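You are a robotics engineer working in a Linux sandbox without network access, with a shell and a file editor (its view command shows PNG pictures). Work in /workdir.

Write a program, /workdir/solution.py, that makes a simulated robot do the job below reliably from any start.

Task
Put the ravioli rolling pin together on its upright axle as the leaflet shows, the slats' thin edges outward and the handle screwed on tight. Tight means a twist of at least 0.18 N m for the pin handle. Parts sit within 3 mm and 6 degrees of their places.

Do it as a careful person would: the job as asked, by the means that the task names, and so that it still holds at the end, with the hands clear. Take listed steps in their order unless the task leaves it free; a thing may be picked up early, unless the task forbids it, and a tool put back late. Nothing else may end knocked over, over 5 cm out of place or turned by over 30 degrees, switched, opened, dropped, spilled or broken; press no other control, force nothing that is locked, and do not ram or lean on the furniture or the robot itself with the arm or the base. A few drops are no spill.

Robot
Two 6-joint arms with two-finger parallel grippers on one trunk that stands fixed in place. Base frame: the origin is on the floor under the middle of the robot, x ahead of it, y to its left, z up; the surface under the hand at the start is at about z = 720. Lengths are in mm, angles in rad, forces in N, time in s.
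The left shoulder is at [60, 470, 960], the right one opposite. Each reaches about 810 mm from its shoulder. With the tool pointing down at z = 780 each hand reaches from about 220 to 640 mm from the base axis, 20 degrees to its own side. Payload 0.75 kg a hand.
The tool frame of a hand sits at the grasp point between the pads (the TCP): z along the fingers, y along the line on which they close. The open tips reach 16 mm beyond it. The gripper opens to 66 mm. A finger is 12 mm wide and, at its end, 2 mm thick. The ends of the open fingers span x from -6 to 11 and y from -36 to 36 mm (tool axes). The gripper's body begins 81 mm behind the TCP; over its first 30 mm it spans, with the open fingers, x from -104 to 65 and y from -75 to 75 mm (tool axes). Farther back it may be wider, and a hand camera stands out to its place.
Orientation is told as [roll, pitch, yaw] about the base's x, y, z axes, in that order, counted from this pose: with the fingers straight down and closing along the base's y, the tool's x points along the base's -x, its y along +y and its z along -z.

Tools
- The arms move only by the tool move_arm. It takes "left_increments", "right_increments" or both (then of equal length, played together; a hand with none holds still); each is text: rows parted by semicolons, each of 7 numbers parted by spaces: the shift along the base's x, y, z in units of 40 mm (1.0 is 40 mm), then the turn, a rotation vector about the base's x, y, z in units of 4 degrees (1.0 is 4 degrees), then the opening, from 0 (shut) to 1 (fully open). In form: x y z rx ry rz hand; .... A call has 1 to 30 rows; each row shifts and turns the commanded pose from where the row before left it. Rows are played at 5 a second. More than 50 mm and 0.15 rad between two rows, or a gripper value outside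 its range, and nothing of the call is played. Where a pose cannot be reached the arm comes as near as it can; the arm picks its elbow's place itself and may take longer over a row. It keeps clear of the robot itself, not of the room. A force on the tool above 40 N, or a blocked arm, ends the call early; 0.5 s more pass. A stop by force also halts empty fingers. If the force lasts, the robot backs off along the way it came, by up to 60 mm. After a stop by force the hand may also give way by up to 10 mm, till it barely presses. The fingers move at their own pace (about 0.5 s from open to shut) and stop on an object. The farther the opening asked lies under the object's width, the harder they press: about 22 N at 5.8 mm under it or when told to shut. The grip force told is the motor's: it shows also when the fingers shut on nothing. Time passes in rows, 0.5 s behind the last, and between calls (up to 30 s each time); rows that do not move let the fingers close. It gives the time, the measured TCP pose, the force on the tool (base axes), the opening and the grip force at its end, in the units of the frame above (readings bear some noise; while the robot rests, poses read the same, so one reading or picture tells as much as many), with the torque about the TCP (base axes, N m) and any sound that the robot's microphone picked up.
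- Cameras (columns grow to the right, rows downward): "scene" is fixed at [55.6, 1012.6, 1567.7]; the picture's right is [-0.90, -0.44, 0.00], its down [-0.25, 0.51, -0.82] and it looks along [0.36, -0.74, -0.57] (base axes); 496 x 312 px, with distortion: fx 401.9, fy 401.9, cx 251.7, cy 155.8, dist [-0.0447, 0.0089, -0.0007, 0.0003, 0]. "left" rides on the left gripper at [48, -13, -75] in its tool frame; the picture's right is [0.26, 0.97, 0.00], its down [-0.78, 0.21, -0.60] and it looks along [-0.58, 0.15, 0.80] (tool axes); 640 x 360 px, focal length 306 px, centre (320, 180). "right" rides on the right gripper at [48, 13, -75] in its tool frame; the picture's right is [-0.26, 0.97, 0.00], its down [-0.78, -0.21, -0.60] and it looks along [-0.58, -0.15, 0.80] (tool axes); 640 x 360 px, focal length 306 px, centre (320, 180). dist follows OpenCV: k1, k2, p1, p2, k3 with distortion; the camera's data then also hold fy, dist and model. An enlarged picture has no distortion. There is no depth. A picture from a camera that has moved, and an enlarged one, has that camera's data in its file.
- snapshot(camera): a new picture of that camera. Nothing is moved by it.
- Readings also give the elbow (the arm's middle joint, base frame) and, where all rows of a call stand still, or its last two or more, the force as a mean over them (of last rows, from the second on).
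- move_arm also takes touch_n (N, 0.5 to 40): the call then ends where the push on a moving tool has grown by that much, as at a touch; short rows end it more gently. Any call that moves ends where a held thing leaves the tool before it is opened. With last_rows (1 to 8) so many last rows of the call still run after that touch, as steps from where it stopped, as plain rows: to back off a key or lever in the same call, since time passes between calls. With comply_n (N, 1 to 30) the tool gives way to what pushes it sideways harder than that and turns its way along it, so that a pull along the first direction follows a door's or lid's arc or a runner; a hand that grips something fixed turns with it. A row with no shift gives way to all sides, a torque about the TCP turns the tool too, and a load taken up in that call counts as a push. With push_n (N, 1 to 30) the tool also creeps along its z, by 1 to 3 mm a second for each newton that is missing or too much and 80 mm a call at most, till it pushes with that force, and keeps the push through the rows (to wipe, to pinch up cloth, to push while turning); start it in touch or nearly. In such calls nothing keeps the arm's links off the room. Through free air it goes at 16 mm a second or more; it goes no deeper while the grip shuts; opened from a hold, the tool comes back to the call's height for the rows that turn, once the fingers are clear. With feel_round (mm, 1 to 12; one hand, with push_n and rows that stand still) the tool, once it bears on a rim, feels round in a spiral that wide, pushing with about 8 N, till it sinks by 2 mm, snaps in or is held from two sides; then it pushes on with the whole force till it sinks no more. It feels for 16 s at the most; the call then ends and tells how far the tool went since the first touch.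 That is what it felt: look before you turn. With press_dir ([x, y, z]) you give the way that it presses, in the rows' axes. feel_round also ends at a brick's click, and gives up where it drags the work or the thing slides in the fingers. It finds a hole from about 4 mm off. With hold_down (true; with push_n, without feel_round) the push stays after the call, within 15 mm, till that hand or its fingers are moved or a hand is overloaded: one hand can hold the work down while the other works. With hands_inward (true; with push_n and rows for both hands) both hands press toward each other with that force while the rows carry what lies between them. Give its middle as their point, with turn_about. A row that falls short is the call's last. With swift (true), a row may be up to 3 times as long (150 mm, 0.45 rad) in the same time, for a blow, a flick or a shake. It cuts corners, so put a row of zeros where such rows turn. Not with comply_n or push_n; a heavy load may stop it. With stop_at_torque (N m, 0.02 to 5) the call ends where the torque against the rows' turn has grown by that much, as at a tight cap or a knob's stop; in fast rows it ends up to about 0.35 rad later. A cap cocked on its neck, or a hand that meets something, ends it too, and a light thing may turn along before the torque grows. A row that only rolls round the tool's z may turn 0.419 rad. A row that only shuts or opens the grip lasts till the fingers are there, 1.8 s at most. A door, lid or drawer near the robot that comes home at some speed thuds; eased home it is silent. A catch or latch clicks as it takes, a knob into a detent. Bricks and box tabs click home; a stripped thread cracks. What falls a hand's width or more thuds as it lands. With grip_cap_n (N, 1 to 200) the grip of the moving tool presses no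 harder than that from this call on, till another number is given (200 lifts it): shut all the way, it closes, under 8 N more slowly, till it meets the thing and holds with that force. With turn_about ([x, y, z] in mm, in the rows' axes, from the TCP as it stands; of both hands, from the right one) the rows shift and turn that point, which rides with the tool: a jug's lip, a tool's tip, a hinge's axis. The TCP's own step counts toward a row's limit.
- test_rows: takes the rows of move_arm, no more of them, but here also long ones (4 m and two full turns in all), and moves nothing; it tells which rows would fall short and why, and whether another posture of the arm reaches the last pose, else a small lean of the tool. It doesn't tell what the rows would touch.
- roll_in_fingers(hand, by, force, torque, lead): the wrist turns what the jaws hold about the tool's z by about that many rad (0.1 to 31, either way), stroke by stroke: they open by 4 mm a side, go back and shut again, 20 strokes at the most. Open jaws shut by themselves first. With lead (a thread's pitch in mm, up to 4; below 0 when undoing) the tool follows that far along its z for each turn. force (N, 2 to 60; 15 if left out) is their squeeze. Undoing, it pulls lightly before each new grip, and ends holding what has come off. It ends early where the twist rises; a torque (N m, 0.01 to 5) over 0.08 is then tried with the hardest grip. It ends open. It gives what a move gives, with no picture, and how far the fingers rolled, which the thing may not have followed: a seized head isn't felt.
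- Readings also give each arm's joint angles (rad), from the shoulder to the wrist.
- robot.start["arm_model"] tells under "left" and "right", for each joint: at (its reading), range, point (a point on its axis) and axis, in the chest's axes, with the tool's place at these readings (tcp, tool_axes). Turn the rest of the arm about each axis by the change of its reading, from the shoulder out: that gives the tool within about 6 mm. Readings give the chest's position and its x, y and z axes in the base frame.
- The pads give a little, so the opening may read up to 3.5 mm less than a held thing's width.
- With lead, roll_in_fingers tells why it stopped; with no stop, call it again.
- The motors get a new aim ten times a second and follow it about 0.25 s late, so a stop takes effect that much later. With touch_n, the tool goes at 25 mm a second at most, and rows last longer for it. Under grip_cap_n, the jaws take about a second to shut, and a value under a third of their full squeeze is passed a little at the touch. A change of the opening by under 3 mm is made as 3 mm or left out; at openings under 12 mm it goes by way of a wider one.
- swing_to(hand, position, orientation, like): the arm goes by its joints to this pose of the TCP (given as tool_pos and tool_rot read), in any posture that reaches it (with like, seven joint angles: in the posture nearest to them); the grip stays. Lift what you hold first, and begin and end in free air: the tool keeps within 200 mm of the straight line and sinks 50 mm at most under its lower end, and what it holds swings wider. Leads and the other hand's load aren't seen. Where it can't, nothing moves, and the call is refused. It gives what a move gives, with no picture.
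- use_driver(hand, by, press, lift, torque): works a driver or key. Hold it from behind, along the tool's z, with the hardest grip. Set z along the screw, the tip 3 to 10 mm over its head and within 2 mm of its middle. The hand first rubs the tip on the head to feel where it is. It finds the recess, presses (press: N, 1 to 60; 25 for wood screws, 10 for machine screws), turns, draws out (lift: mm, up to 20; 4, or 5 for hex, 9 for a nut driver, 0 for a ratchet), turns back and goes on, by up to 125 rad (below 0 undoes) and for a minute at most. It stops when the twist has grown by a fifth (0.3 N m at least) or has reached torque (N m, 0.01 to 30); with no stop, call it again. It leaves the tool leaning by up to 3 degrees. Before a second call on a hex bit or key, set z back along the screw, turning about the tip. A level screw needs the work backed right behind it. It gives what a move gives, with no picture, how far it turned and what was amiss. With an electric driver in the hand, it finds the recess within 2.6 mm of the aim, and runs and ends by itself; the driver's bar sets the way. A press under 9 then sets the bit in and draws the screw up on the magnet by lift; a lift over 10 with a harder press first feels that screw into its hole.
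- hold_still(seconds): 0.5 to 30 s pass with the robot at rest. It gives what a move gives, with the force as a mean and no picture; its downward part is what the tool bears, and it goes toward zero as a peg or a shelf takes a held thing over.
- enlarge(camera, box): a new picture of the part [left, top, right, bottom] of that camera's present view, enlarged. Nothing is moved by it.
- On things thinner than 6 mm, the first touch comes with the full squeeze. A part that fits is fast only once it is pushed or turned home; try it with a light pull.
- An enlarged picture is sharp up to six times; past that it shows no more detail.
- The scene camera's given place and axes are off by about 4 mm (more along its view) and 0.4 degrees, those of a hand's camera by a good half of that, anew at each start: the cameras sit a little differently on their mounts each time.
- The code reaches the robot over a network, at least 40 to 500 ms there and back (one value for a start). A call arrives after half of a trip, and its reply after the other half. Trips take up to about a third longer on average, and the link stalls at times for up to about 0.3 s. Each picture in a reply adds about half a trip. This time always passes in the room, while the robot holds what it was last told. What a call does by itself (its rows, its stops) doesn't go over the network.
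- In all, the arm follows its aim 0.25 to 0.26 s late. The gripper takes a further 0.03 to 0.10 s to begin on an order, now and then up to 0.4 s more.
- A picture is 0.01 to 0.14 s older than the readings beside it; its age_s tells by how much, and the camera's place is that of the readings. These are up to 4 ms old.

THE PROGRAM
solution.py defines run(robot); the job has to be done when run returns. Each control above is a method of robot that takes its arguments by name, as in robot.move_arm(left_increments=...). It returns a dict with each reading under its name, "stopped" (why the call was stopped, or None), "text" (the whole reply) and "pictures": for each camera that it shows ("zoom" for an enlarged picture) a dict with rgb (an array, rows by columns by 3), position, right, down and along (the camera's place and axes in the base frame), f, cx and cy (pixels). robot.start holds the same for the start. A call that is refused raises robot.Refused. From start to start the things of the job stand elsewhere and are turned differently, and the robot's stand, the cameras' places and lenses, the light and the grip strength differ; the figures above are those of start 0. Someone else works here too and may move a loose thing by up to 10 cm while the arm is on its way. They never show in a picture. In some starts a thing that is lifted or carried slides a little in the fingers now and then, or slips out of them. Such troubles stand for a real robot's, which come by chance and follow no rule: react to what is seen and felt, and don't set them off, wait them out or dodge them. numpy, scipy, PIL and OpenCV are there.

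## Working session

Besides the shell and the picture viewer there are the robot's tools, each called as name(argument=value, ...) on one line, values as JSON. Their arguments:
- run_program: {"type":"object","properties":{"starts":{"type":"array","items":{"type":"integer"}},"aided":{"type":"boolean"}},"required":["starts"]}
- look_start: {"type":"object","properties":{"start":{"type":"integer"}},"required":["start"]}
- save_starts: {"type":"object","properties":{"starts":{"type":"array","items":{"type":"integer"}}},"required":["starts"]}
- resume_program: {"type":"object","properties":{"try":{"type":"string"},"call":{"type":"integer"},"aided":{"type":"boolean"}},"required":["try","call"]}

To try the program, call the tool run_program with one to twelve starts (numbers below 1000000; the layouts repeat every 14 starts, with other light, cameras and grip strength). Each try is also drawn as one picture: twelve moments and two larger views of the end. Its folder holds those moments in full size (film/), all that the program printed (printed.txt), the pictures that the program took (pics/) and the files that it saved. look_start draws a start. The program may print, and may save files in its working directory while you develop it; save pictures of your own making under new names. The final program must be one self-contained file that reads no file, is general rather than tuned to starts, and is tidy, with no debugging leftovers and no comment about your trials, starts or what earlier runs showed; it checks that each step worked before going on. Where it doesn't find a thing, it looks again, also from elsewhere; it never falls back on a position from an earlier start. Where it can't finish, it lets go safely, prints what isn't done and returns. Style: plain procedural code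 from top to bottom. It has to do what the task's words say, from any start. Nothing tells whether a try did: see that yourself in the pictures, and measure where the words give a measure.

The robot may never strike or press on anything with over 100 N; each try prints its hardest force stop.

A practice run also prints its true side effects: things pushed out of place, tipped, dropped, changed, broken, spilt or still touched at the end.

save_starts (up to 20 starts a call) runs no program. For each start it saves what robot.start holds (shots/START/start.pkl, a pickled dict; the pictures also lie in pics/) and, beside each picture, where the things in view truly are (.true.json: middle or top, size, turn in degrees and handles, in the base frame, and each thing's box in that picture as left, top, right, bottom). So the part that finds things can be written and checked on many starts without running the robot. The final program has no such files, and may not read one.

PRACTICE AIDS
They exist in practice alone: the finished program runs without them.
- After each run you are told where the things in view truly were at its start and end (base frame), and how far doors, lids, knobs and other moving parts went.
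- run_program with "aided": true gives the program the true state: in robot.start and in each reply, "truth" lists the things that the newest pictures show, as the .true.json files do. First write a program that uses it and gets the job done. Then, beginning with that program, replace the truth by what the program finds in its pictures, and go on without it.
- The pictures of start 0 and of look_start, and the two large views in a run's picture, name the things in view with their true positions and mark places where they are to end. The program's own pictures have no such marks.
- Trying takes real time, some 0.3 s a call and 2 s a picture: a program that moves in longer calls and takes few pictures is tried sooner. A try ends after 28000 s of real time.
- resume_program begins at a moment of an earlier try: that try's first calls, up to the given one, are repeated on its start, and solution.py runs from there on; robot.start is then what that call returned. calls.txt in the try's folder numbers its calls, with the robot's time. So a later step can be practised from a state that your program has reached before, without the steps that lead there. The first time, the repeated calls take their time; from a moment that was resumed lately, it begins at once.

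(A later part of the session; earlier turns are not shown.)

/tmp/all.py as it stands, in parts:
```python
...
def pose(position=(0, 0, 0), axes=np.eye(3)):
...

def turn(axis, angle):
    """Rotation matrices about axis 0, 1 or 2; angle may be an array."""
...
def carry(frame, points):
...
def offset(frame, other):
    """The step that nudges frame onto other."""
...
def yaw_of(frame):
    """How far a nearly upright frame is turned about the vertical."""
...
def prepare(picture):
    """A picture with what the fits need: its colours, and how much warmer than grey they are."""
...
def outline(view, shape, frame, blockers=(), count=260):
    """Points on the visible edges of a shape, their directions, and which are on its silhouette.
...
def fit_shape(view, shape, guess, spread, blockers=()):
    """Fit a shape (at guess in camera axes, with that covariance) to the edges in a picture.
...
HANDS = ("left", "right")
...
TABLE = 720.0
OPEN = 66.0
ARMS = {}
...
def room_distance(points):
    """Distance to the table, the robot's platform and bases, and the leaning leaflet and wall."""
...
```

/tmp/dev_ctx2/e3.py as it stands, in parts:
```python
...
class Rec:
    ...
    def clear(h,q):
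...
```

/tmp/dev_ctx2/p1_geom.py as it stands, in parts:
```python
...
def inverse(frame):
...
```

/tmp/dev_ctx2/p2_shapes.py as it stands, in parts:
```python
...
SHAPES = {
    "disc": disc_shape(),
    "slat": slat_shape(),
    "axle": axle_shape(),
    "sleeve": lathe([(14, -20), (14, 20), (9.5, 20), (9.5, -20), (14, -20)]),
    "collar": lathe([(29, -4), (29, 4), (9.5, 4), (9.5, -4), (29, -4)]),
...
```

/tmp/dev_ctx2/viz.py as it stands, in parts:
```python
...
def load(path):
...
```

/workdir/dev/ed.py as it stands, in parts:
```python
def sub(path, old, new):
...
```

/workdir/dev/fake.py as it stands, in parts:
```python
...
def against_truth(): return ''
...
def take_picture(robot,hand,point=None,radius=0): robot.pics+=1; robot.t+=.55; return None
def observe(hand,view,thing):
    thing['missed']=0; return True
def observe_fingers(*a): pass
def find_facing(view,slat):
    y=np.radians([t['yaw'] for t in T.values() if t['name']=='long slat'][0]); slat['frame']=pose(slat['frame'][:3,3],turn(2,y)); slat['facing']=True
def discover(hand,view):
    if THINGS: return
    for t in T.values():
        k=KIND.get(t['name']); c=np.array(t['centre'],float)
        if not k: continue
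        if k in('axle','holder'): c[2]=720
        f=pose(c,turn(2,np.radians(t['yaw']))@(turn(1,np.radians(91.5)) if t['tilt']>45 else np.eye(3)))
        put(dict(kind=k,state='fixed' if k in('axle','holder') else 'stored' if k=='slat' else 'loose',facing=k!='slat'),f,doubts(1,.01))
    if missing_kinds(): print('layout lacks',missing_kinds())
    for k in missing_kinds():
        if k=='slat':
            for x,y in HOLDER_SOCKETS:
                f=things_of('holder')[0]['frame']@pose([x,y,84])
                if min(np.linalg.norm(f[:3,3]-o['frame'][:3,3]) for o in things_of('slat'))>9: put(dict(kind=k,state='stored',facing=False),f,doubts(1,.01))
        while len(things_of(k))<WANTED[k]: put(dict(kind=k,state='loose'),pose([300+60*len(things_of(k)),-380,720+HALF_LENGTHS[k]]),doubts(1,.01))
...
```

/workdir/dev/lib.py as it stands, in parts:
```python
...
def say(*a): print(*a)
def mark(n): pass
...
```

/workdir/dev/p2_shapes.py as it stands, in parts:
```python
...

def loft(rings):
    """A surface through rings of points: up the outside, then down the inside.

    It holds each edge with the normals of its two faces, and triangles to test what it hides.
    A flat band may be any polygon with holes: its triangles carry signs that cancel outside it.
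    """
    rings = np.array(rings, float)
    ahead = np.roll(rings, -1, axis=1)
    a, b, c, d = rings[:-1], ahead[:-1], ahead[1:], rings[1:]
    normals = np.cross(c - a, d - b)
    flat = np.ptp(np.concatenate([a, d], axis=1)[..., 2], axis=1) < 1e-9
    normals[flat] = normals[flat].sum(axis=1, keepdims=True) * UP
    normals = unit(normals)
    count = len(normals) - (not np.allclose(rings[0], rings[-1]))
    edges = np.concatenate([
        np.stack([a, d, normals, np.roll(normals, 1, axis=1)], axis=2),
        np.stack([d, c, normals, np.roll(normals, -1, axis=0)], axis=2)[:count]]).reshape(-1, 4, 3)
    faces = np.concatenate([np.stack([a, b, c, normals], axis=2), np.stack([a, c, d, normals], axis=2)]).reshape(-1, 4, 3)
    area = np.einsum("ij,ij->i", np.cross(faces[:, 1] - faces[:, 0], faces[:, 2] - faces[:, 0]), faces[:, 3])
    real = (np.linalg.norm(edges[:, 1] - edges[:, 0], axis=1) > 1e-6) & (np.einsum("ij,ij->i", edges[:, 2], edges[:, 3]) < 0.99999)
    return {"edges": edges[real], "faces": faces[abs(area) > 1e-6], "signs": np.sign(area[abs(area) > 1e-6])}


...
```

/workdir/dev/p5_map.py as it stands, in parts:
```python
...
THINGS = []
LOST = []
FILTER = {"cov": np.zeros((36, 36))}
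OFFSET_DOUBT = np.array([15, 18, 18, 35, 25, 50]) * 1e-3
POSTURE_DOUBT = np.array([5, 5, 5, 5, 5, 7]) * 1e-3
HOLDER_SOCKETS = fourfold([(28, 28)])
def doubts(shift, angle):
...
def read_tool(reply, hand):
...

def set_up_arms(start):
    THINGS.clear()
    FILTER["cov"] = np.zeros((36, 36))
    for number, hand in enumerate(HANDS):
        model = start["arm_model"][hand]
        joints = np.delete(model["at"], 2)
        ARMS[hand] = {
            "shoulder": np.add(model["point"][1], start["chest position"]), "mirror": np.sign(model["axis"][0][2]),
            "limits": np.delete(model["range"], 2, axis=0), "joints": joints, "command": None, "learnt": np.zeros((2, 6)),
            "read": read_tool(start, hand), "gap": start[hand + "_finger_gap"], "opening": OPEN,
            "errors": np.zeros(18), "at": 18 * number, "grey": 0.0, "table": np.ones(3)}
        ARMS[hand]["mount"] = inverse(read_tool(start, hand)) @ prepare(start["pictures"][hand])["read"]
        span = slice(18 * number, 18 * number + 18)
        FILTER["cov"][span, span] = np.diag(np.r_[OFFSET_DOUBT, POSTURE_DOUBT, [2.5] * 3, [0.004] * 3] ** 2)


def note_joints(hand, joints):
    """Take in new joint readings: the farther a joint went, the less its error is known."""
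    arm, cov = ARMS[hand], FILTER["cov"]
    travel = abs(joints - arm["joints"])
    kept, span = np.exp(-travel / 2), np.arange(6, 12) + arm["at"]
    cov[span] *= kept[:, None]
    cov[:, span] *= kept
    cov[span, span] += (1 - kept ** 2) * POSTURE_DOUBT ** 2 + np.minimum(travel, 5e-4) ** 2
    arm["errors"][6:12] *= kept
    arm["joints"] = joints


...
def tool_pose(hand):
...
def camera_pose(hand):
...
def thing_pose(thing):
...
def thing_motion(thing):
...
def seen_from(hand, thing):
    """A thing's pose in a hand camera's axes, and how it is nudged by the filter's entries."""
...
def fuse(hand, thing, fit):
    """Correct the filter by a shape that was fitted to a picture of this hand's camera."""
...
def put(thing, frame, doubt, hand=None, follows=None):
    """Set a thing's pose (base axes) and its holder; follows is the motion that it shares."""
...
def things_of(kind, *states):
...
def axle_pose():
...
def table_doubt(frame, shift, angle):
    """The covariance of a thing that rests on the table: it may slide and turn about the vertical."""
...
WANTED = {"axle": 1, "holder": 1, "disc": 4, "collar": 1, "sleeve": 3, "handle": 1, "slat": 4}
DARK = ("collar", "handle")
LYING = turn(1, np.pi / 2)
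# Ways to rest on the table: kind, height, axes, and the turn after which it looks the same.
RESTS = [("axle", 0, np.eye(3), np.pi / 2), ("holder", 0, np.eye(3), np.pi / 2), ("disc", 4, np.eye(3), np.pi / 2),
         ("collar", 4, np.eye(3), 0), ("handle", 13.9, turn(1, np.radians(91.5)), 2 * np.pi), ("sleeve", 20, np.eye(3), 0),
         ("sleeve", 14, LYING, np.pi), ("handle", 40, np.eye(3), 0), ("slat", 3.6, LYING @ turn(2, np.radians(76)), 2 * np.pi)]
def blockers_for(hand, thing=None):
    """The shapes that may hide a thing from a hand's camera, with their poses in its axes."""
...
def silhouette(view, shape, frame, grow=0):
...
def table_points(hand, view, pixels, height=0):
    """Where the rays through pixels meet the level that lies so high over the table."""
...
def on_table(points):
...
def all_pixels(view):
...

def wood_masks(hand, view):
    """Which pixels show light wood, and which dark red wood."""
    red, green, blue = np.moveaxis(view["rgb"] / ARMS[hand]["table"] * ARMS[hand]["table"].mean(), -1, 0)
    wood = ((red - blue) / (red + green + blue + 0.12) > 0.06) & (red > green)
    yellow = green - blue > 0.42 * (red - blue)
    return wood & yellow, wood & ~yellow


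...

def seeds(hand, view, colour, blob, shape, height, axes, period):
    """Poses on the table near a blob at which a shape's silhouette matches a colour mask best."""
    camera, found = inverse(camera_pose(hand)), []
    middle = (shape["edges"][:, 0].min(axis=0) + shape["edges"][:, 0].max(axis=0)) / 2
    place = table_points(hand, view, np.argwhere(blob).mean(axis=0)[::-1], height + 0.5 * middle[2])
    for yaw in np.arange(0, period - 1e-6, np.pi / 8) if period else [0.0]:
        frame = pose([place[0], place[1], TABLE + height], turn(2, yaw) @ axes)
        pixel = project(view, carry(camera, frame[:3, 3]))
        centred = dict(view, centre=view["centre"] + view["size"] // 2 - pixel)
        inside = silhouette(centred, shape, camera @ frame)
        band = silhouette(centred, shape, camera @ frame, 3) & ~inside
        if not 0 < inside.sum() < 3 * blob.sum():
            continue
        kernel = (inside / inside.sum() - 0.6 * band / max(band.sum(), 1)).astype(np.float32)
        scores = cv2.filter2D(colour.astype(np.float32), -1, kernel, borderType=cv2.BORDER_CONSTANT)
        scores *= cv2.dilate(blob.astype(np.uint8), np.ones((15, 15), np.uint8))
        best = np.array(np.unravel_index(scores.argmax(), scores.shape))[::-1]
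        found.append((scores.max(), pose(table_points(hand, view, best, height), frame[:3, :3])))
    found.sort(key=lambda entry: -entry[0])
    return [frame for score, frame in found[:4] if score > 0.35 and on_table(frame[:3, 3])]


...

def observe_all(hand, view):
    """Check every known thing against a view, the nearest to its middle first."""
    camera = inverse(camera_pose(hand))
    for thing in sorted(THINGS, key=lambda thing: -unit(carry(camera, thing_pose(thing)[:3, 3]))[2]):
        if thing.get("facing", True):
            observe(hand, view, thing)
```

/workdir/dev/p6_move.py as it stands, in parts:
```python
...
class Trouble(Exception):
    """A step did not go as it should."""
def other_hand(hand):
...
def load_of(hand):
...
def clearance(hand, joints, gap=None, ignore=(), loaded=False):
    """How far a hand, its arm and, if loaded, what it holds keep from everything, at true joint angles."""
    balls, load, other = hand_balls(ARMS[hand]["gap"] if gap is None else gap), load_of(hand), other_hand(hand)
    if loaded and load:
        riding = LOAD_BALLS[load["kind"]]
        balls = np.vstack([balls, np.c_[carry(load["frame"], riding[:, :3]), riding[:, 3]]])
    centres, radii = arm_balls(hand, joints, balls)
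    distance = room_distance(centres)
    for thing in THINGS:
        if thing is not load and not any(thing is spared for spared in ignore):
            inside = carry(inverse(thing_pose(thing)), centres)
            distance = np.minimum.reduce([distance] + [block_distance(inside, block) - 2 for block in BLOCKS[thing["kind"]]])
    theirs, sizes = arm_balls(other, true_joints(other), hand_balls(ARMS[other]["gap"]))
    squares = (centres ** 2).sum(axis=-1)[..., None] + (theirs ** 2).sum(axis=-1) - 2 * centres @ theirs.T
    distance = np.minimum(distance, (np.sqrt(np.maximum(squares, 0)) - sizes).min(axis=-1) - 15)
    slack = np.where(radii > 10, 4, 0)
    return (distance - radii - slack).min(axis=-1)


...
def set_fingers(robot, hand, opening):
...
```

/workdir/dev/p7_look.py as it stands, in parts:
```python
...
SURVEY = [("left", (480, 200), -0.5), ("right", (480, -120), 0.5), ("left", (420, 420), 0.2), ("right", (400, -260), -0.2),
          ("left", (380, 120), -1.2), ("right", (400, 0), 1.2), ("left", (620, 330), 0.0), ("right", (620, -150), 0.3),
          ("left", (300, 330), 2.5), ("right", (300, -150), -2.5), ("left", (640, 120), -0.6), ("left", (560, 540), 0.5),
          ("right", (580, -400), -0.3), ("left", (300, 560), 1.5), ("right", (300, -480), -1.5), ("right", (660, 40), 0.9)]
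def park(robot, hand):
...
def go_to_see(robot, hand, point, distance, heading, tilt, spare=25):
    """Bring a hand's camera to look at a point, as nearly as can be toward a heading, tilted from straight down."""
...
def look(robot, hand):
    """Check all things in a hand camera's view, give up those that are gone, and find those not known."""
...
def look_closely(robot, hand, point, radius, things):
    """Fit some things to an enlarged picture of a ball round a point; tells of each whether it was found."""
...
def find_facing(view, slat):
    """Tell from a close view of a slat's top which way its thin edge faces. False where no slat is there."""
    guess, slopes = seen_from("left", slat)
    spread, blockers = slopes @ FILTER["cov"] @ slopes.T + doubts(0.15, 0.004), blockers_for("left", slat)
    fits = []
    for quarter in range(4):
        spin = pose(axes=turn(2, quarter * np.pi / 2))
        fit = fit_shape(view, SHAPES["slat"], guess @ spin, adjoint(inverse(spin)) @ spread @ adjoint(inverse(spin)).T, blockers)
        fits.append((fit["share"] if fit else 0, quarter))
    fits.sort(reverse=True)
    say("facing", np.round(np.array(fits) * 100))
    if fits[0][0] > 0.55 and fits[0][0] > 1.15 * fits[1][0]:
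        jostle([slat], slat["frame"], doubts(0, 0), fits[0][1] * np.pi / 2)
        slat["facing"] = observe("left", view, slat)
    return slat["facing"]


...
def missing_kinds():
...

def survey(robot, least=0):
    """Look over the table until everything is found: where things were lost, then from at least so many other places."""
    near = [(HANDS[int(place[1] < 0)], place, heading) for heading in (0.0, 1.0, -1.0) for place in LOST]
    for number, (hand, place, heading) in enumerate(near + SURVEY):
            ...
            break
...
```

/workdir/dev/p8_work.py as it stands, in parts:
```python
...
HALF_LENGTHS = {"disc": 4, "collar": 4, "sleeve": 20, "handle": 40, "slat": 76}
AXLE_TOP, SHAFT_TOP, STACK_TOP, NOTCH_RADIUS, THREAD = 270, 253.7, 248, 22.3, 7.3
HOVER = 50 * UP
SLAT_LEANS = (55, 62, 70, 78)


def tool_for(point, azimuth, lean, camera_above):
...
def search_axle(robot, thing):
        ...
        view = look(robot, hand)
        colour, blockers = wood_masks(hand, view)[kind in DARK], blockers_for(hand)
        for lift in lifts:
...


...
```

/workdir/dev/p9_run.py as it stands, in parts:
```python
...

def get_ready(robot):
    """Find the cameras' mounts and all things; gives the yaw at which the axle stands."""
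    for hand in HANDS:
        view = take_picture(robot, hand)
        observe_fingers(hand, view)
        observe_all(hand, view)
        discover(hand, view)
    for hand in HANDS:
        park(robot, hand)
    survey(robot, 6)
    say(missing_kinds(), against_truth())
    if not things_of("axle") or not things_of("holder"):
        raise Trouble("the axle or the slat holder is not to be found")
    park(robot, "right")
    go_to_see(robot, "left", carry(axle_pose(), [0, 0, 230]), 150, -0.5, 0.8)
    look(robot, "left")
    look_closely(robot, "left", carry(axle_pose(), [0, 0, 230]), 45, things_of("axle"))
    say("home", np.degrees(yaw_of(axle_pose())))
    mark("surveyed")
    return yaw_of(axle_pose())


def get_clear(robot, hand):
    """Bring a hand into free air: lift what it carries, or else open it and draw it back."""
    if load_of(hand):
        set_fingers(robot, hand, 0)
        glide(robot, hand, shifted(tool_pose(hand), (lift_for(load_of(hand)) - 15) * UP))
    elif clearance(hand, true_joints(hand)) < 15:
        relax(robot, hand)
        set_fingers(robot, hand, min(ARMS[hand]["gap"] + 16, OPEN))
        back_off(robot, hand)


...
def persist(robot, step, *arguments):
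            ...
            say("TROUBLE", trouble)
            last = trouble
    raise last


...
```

View /workdir/pics/m.png

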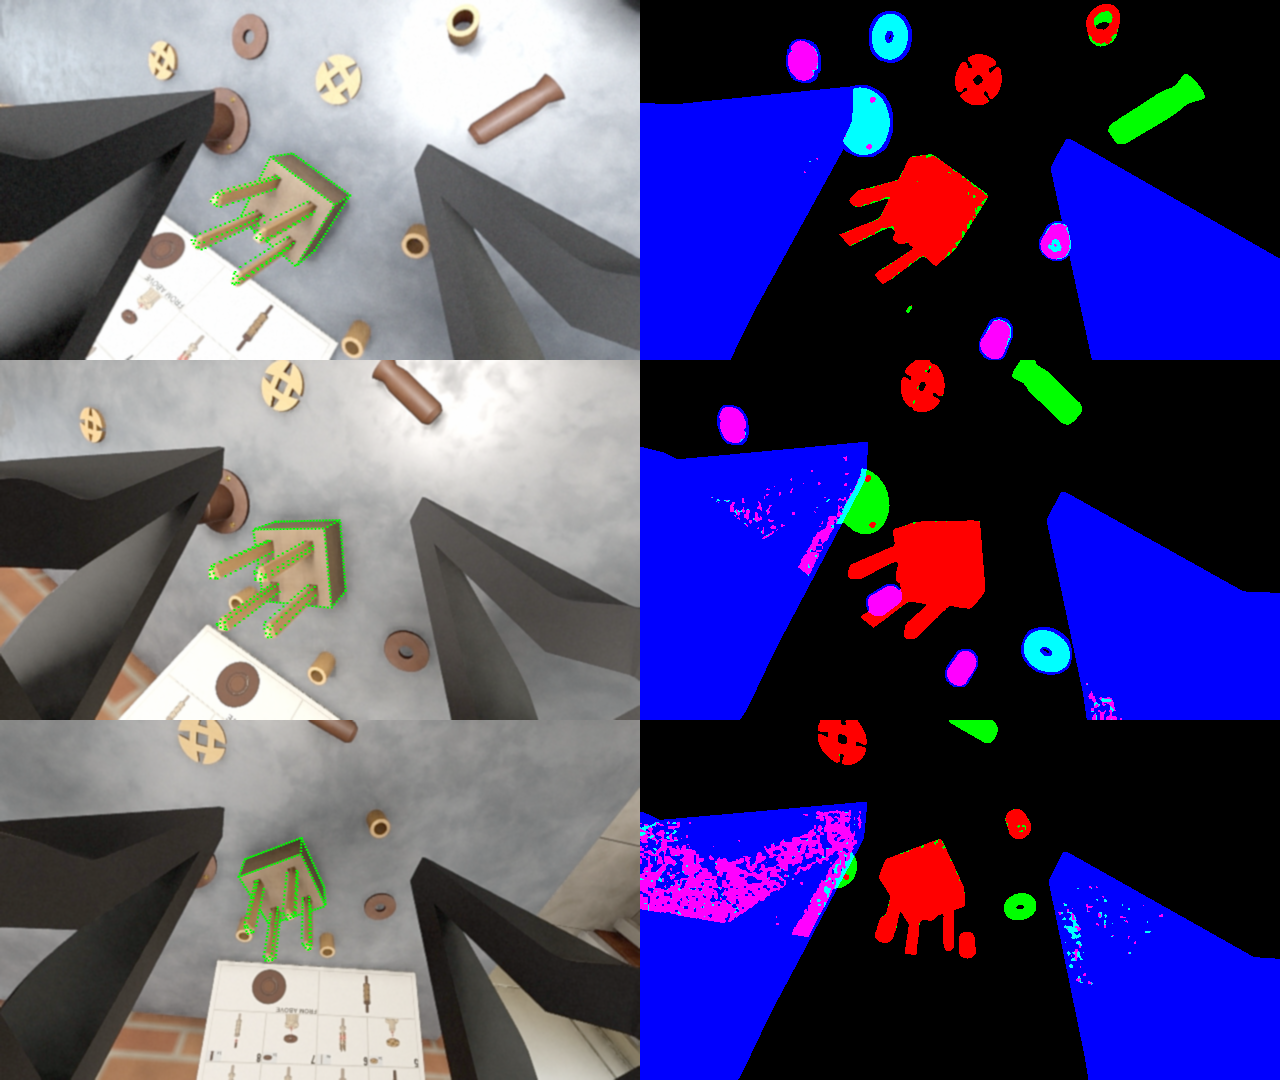

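```bash
cd /workdir && grep -h home runs/026_start*/say.txt | tr '\n' ' '; cat > /tmp/e6.py <<'E'
exec(open('/workdir/dev/ed.py').read())
m='p5_map.py'
cut(m,'def set_up_arms(start)','def note_joints','''def set_up_arms(start):
    for number, hand in enumerate(HANDS):
        model = start["arm_model"][hand]
        ARMS[hand] = {
            "shoulder": np.add(model["point"][1], start["chest position"]), "mirror": np.sign(model["axis"][0][2]),
            "limits": np.delete(model["range"], 2, axis=0), "joints": np.delete(model["at"], 2), "command": None,
            "learnt": np.zeros((2, 6)), "read": read_tool(start, hand), "gap": start[hand + "_finger_gap"], "opening": OPEN,
            "mount": inverse(read_tool(start, hand)) @ prepare(start["pictures"][hand])["read"],
            "at": 18 * number, "grey": 0.0, "table": np.ones(3)}


def clear_map():
    THINGS.clear()
    FILTER["cov"] = np.diag(np.tile(np.r_[OFFSET_DOUBT, POSTURE_DOUBT, [2.5] * 3, [0.004] * 3], 2) ** 2)
    for arm in ARMS.values():
        arm["errors"] = np.zeros(18)


def doubt_arms():
    """After a trouble, trust the arms' errors less."""
    for arm in ARMS.values():
        span = np.arange(6, 12) + arm["at"]
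        FILTER["cov"][span, span] += np.maximum(POSTURE_DOUBT ** 2 - FILTER["cov"][span, span], 0)


''')
sub(m,'FILTER = {"cov": np.zeros((36, 36))}','FILTER = {}')
cut(m,'def observe(hand','def observe_fingers','''def expected(hand, thing):
    """A thing's pose in a hand camera's axes, its covariance, and by how many mm its place is in doubt."""
    guess, slopes = seen_from(hand, thing)
    spread = slopes @ FILTER["cov"] @ slopes.T + doubts(0.15, 0.004)
    return guess, spread, np.sqrt(np.linalg.eigvalsh(spread[:3, :3]).max())


def wood_mask(hand, view, kind):
    """Which pixels have the colour of a kind of thing: light wood, dark red wood or either."""
    red, green, blue = np.moveaxis(view["rgb"] / ARMS[hand]["table"] * ARMS[hand]["table"].mean(), -1, 0)
    wood = ((red - blue) / (red + green + blue + 0.12) > 0.06) & (red > green)
    return wood if kind in FURNITURE else wood & ((green - blue > 0.42 * (red - blue)) != (kind in DARK))


def open_pixels(view, blockers):
    return ~np.any([silhouette(view, *blocker, 2) for blocker in blockers], axis=0)


def beyond_doubt(view, shape, fit, colour, free):
    """Whether a fit shows most of a shape, with nearly all its edges and in its colour."""
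    inside = silhouette(view, shape, fit["frame"])
    cut = inside[[0, -1]].sum() + inside[:, [0, -1]].sum() > 0.6 * np.sqrt(inside.sum())
    return (not cut and fit["share"] > 0.68 and fit["count"] > 0.6 * len(outline(view, shape, fit["frame"])[0])
            and colour[inside & free].sum() > 0.6 * (inside & free).sum())


def observe(hand, view, thing):
    """Fit a thing to a view and take that in. True if found, False if missing, None where the view can't tell."""
    shape, blockers = SHAPES[thing["kind"]], blockers_for(hand, thing)
    guess, spread, doubt = expected(hand, thing)
    vague = doubt > 9 and not thing["hand"]
    for _ in range(2):
        fit = fit_shape(view, shape, guess, spread, blockers)
        if fit is None:
            return None
        miss = offset(guess, fit["frame"])
        if fit["share"] > 0.48 and miss @ np.linalg.solve(spread, miss) < 40:
            if not vague or beyond_doubt(view, shape, fit, wood_mask(hand, view, thing["kind"]), open_pixels(view, blockers[:4])):
                fuse(hand, thing, fit)
                thing["missed"] = 0
                return True
    if vague:
        return None
    thing["missed"] += 2 if fit["share"] < 0.2 and fit["count"] > 120 else 1
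    return False


''')
cut(m,'def wood_masks','def seeds','')
sub(m,'''DARK = ("collar", "handle")
''','''DARK, FURNITURE = ("collar", "handle"), ("axle", "holder")
''')
cut(m,'def discover(','def observe_all','''def best_newcomer(hand, view, kind, height, axes, period):
    """The best fit of a thing, resting in this way, to what a view shows and the map lacks; None for none."""
    shape, blockers, options = SHAPES[kind], blockers_for(hand), []
    colour, free = wood_mask(hand, view, kind), open_pixels(view, blockers)
    unknown = colour & free & on_table(table_points(hand, view, all_pixels(view)))
    count, labels, stats, _ = cv2.connectedComponentsWithStats(
        cv2.morphologyEx(unknown.astype(np.uint8), cv2.MORPH_CLOSE, np.ones((3, 3), np.uint8)))
    known = [expected(hand, thing) for thing in things_of(kind, "loose")]
    for label in [label for label in range(1, count) if stats[label, cv2.CC_STAT_AREA] > 60]:
        for frame in seeds(hand, view, colour & free, labels == label, shape, height, axes, period):
            guess, spread, _ = expected(hand, {"hand": None, "frame": frame})
            fit = fit_shape(view, shape, guess, spread + table_doubt(frame, 10 if kind in FURNITURE else 4, 0.2 if period else 0.01), blockers)
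            if (fit and beyond_doubt(view, shape, fit, colour, free)
                    and all(np.linalg.norm((fit["frame"] - other)[:3, 3]) > 15 + 3 * doubt for other, _, doubt in known)):
                options.append(fit)
    return max(options, key=lambda fit: fit["share"], default=None)


def discover(hand, view):
    """Add the things that a view shows on the table and that are not known yet. A new holder may have a slat in each socket."""
    for kind, height, axes, period in RESTS:
        while len(things_of(kind)) < WANTED[kind] and (kind != "slat" or things_of("holder")):
            fit = best_newcomer(hand, view, kind, height, axes, period)
            if fit is None:
                break
            seen = camera_pose(hand) @ fit["frame"]
            frame = pose([*seen[:2, 3], TABLE + height], turn(2, yaw_of(seen[:3, :3] @ axes.T)) @ axes)
            thing = {"kind": kind, "state": "fixed" if kind in FURNITURE else "loose"}
            put(thing, frame, table_doubt(frame, 60, 0.3 if period else 0.01))
            fuse(hand, thing, fit)
            if kind == "holder":
                for x, y in HOLDER_SOCKETS:
                    put({"kind": "slat", "state": "stored", "facing": False}, thing["frame"] @ pose([x, y, 84]),
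                        doubts([0.8, 0.8, 0.4], [0.012, 0.012, 0.05]), follows=thing_motion(thing))


''')
sub('p8_work.py','wood_masks(hand, view)[kind in DARK]','wood_mask(hand, view, kind)')
l='p7_look.py'
sub(l,'''    guess, slopes = seen_from("left", slat)
    spread, blockers = slopes @ FILTER["cov"] @ slopes.T + doubts(0.15, 0.004), blockers_for("left", slat)
''','''    (guess, spread, _), blockers = expected("left", slat), blockers_for("left", slat)
''')
cut(l,'def survey(',None,'''def look_over(robot, hand, place, heading, distance):
    """Look down at a place on the table, if the hand's camera can get there."""
    if ARMS[hand]["opening"] < OPEN and not load_of(hand):
        set_fingers(robot, hand, OPEN)
    if not load_of(other_hand(hand)) and np.hypot(*(tool_pose(other_hand(hand))[:2, 3] - place)) < 350:
        park(robot, other_hand(hand))
    try:
        go_to_see(robot, hand, np.r_[place, TABLE + 30], distance, heading, 0.45, 150)
    except Trouble:
        return
    look(robot, hand)


def survey(robot, least=0):
    """Look over the table until everything is found: where things were lost, then from at least so many other places."""
    near = [(HANDS[int(place[1] < 0)], place, heading) for heading in (0.0, 1.0, -1.0) for place in LOST]
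    for number, (hand, place, heading) in enumerate(near + SURVEY):
        if number >= least and not missing_kinds():
            break
        look_over(robot, hand, place, heading, 400 if number < 6 or not things_of("axle") else 300)
    LOST.clear()
''')
sub('p6_move.py','''    distance = room_distance(centres)
''','''    distance = room_distance(centres)
    if not things_of("axle"):
        distance = np.minimum(distance, centres[..., 2] - TABLE - AXLE_TOP)
''')
sub('p8_work.py','''AXLE_TOP, SHAFT_TOP, STACK_TOP, NOTCH_RADIUS, THREAD = 270, 253.7, 248, 22.3, 7.3
''','')
sub('p2_shapes.py','''

def loft(''','''
AXLE_TOP, SHAFT_TOP, STACK_TOP, NOTCH_RADIUS, THREAD = 270, 253.7, 248, 22.3, 7.3


def loft(''')
r='p9_run.py'
cut(r,'def get_ready','def get_clear','''def get_ready(robot):
    """Find the arms' errors and all things; gives the yaw at which the axle stands.

    Each arm first maps the table alone: till then it can't tell the other arm's finds apart.
    """
    clear_map()
    for hand in reversed(HANDS):
        THINGS.clear()
        view = take_picture(robot, hand)
        observe_fingers(hand, view)
        discover(hand, view)
        park(robot, other_hand(hand))
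        for _, place, heading in [entry for entry in SURVEY if entry[0] == hand][:2]:
            look_over(robot, hand, place, heading, 400)
    survey(robot, 6)
    say(missing_kinds(), against_truth())
    if not things_of("axle") or not things_of("holder"):
        raise Trouble("the axle or the slat holder is not to be found")
    for hand, heading in (("right", 0.7), ("left", -0.5)):
        park(robot, other_hand(hand))
        go_to_see(robot, hand, carry(axle_pose(), [0, 0, 230]), 150, heading, 0.8)
        look(robot, hand)
        if not all(look_closely(robot, hand, carry(axle_pose(), [0, 0, 230]), 45, things_of("axle"))):
            raise Trouble("the cameras don't agree on the axle")
    say("home", np.degrees(yaw_of(axle_pose())), against_truth())
    mark("surveyed")
    return yaw_of(axle_pose())


''')
sub(r,'''            last = trouble
''','''            last = trouble
            doubt_arms()
''')
sub('fake.py','''    if THINGS: return
''','''    if THINGS or hand=='right': return
''')
E
python3 /tmp/e6.py; cat > dev/t21.py <<'E'
# replay the survey pictures of a run through the present perception
exec(open('/workdir/dev/lib.py').read())
np.set_printoptions(precision=1,suppress=True,linewidth=200)
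S=sys.argv[1]; d='/workdir/runs/026_start'+S
log=pickle.load(open(d+'/log.pkl','rb')); start=pickle.load(open(f'/workdir/shots/{S}/start.pkl','rb'))
KIND={'notched disc':'disc','spacer sleeve':'sleeve','long slat':'slat','end collar':'collar','pin handle':'handle','pin axle':'axle','slat holder':'holder'}
T={}
for e in log:
    for t in e[3].get('truth') or []: T[(t['name'],tuple(t['centre']))]=t
set_up_arms(start); clear_map(); views=[]
for n,name,k,r in log:
    if name=='snapshot':
        st=pickle.load(open(d+'/v%04d.pkl'%n,'rb')); views.append((n,st['hand'],dict(st['pic'],rgb=cv2.imdecode(st['pic']['rgb'],1)),{h:(a['joints'],a['gap']) for h,a in st['ARMS'].items()}))
class R:
    def snapshot(s,camera): return {'pictures':{camera:s.p}}
r=R(); res=[]; _o=observe
def observe(h,v,t):
    dd=expected(h,t)[2]; x=_o(h,v,t)
    if x is not None or dd>9 and 0: res.append('%s%s%.0f'%(t['kind'][:2],{True:'+',False:'!!',None:'?'}[x],dd))
    return x
L=[v for v in views if v[1]=='left']; Rt=[v for v in views if v[1]=='right']
for i,(n,h,p,js) in enumerate(Rt[:3]+L[:3]+views[2:8]):
    if i==3: THINGS.clear()
    for hh,(j,g) in js.items(): note_joints(hh,j); ARMS[hh]['gap']=g
    r.p=p; res=[]; old=list(THINGS)
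    if i in(0,3): v=take_picture(r,h); observe_fingers(h,v); discover(h,v)
    else: look(r,h)
    if len(sys.argv)>2 or any('!' in x for x in res): print(n,h,' '.join(res),'NEW',[t['kind'] for t in THINGS if not any(t is o for o in old)])
o=[]
for t in T.values():
    k=KIND.get(t['name']); c=np.array(t['centre'],float)
    if k is None or not things_of(k): continue
    if k in('axle','holder'): c[2]=720
    o.append(int(min(np.linalg.norm(thing_pose(x)[:3,3]-c) for x in things_of(k))))
print('start',S,missing_kinds(),o)
E
export OMP_NUM_THREADS=1; python3 dev/t21.py 3 v; seq 1 12 | xargs -P2 -I{} python3 dev/t21.py {}
```

```text
[25 33s] home 89.88 [24 28s] home 0.15 [56 77s] home -1.47 [55 70s] home 0.41 [53 72s] home -1.61 [25 31s] home 0.52 [25 30s] home -0.88 [24 29s] home 90.75 [26 32s] home 2.47 [23 31s] home 89.84 2 right  NEW ['axle', 'disc', 'disc', 'disc', 'sleeve', 'sleeve']
9 right di+6 ax+2 di+1 sl+2 sl+2 di+1 NEW ['collar']
13 right di+4 di+1 di+1 ax+1 NEW []
1 left  NEW ['holder', 'slat', 'slat', 'slat', 'slat', 'collar', 'handle', 'sleeve', 'sleeve']
7 left sl+5 sl+1 ho+1 ha+2 co+2 NEW ['axle', 'disc', 'sleeve']
11 left co+4 ha+2 sl+1 ho+1 sl+1 ax+1 NEW []
7 left sl+3 sl+1 ho+1 ax+1 sl+1 ha+1 di+1 co+1 NEW []
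9 right ax+10 ho+3 sl+2 di+1 sl+1 co+1 NEW ['disc', 'disc', 'disc']
11 left co+3 ha+1 sl+1 ho+1 sl+1 ax+1 NEW []
13 right di+3 di+1 di+1 ax+1 ho+1 NEW []
15 left di+3 sl+1 sl+1 sl+1 ax+1 di+1 ho+1 di+1 di+1 ha+1 NEW []
19 right di+3 sl+1 sl+1 ax+1 sl+1 ho+1 di+1 co+1 NEW []
start 3 [] [3, 3, 3, 4, 3, 3, 4, 4, 4, 4, 4, 4, 4, 4, 5]
start 1 [] [2, 4, 3, 3, 2, 4, 2, 4, 4, 4, 4, 5, 5, 3, 4]
start 2 [] [1, 2, 1, 1, 0, 0, 1, 2, 2, 1, 2, 3, 0, 2, 1]
19 right co+3 di+1 ax+1 di+1 ho+1 di+1 sl+1 sl+1 ha!!1 di+1 sl+1 NEW []
start 4 [] [4, 3, 4, 3, 4, 2, 4, 3, 3, 4, 3, 4, 3, 4, 4]
start 3 [] [3, 3, 3, 4, 3, 3, 4, 4, 4, 4, 4, 4, 4, 4, 5]
13 right di+4 di+1 di+1 ha!!1 NEW []
start 5 [] [7, 6, 8, 9, 10, 8, 9, 7, 7, 7, 8, 7, 9, 9, 7]
start 6 [] [4, 7, 4, 7, 8, 4, 5, 5, 5, 5, 5, 6, 3, 5, 4]
start 7 [] [9, 18, 10, 15, 8, 17, 8, 15, 15, 15, 14, 12, 13, 12, 14]
start 8 [] [5, 7, 7, 8, 9, 9, 9, 9, 9, 8, 9, 9, 9, 8, 9]
start 9 [] [0, 2, 1, 3, 0, 4, 1, 2, 2, 2, 2, 2, 3, 1, 2]
9 right di+6 di+4 di+2 sl!!3 NEW ['sleeve', 'sleeve']
start 10 [] [5, 7, 4, 6, 6, 6, 6, 7, 6, 6, 6, 6, 7, 6, 5]
start 11 ['disc'] [4, 8, 6, 7, 3, 4, 161, 5, 6, 5, 6, 7, 7, 6, 6]
start 12 [] [1, 2, 0, 2, 1, 2, 1, 1, 2, 2, 2, 2, 2, 1, 2]
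```

```bash
cd /workdir && ls && wc -l dev/p*.py dev/wrap.py dev/fake.py && cat build.sh && cat allfake.sh
```

```text
__pycache__
allfake.sh
build.sh
dev
mont.py
pics
runs
shots
solution.py
start0
tab.py
v.py
    62 dev/p1_geom.py
   102 dev/p2_shapes.py
   164 dev/p3_edges.py
   108 dev/p4_arm.py
   404 dev/p5_map.py
   269 dev/p6_move.py
   113 dev/p7_look.py
   731 dev/p8_work.py
   107 dev/p9_run.py
    76 dev/wrap.py
    74 dev/fake.py
  2210 total
#!/bin/bash
# build.sh            -> final program;  build.sh dev [x.py] -> with logging harness (and an experiment)
cd /workdir
cat dev/p[0-9]_*.py > /tmp/all.py
if [ "$1" = dev ]; then cat /tmp/all.py dev/wrap.py $2 > solution.py; else grep -v '^ *\(say\|mark\)(' /tmp/all.py > solution.py; fi
python3 -m py_compile solution.py && (python3 -m pyflakes solution.py 2>/dev/null | head); wc -l solution.py
#!/bin/bash
cd /workdir; export OMP_NUM_THREADS=1
L=${@:-$(seq 0 13)}
echo $L | tr ' ' '\n' | xargs -P2 -I{} sh -c 'python3 dev/fake.py {} > /tmp/fake{}.txt 2>&1'; for i in $L; do grep -v '^  \|^Trace\|^KeyError\|^$\|^During\|^The pin' /tmp/fake$i.txt | tail -8; done
```

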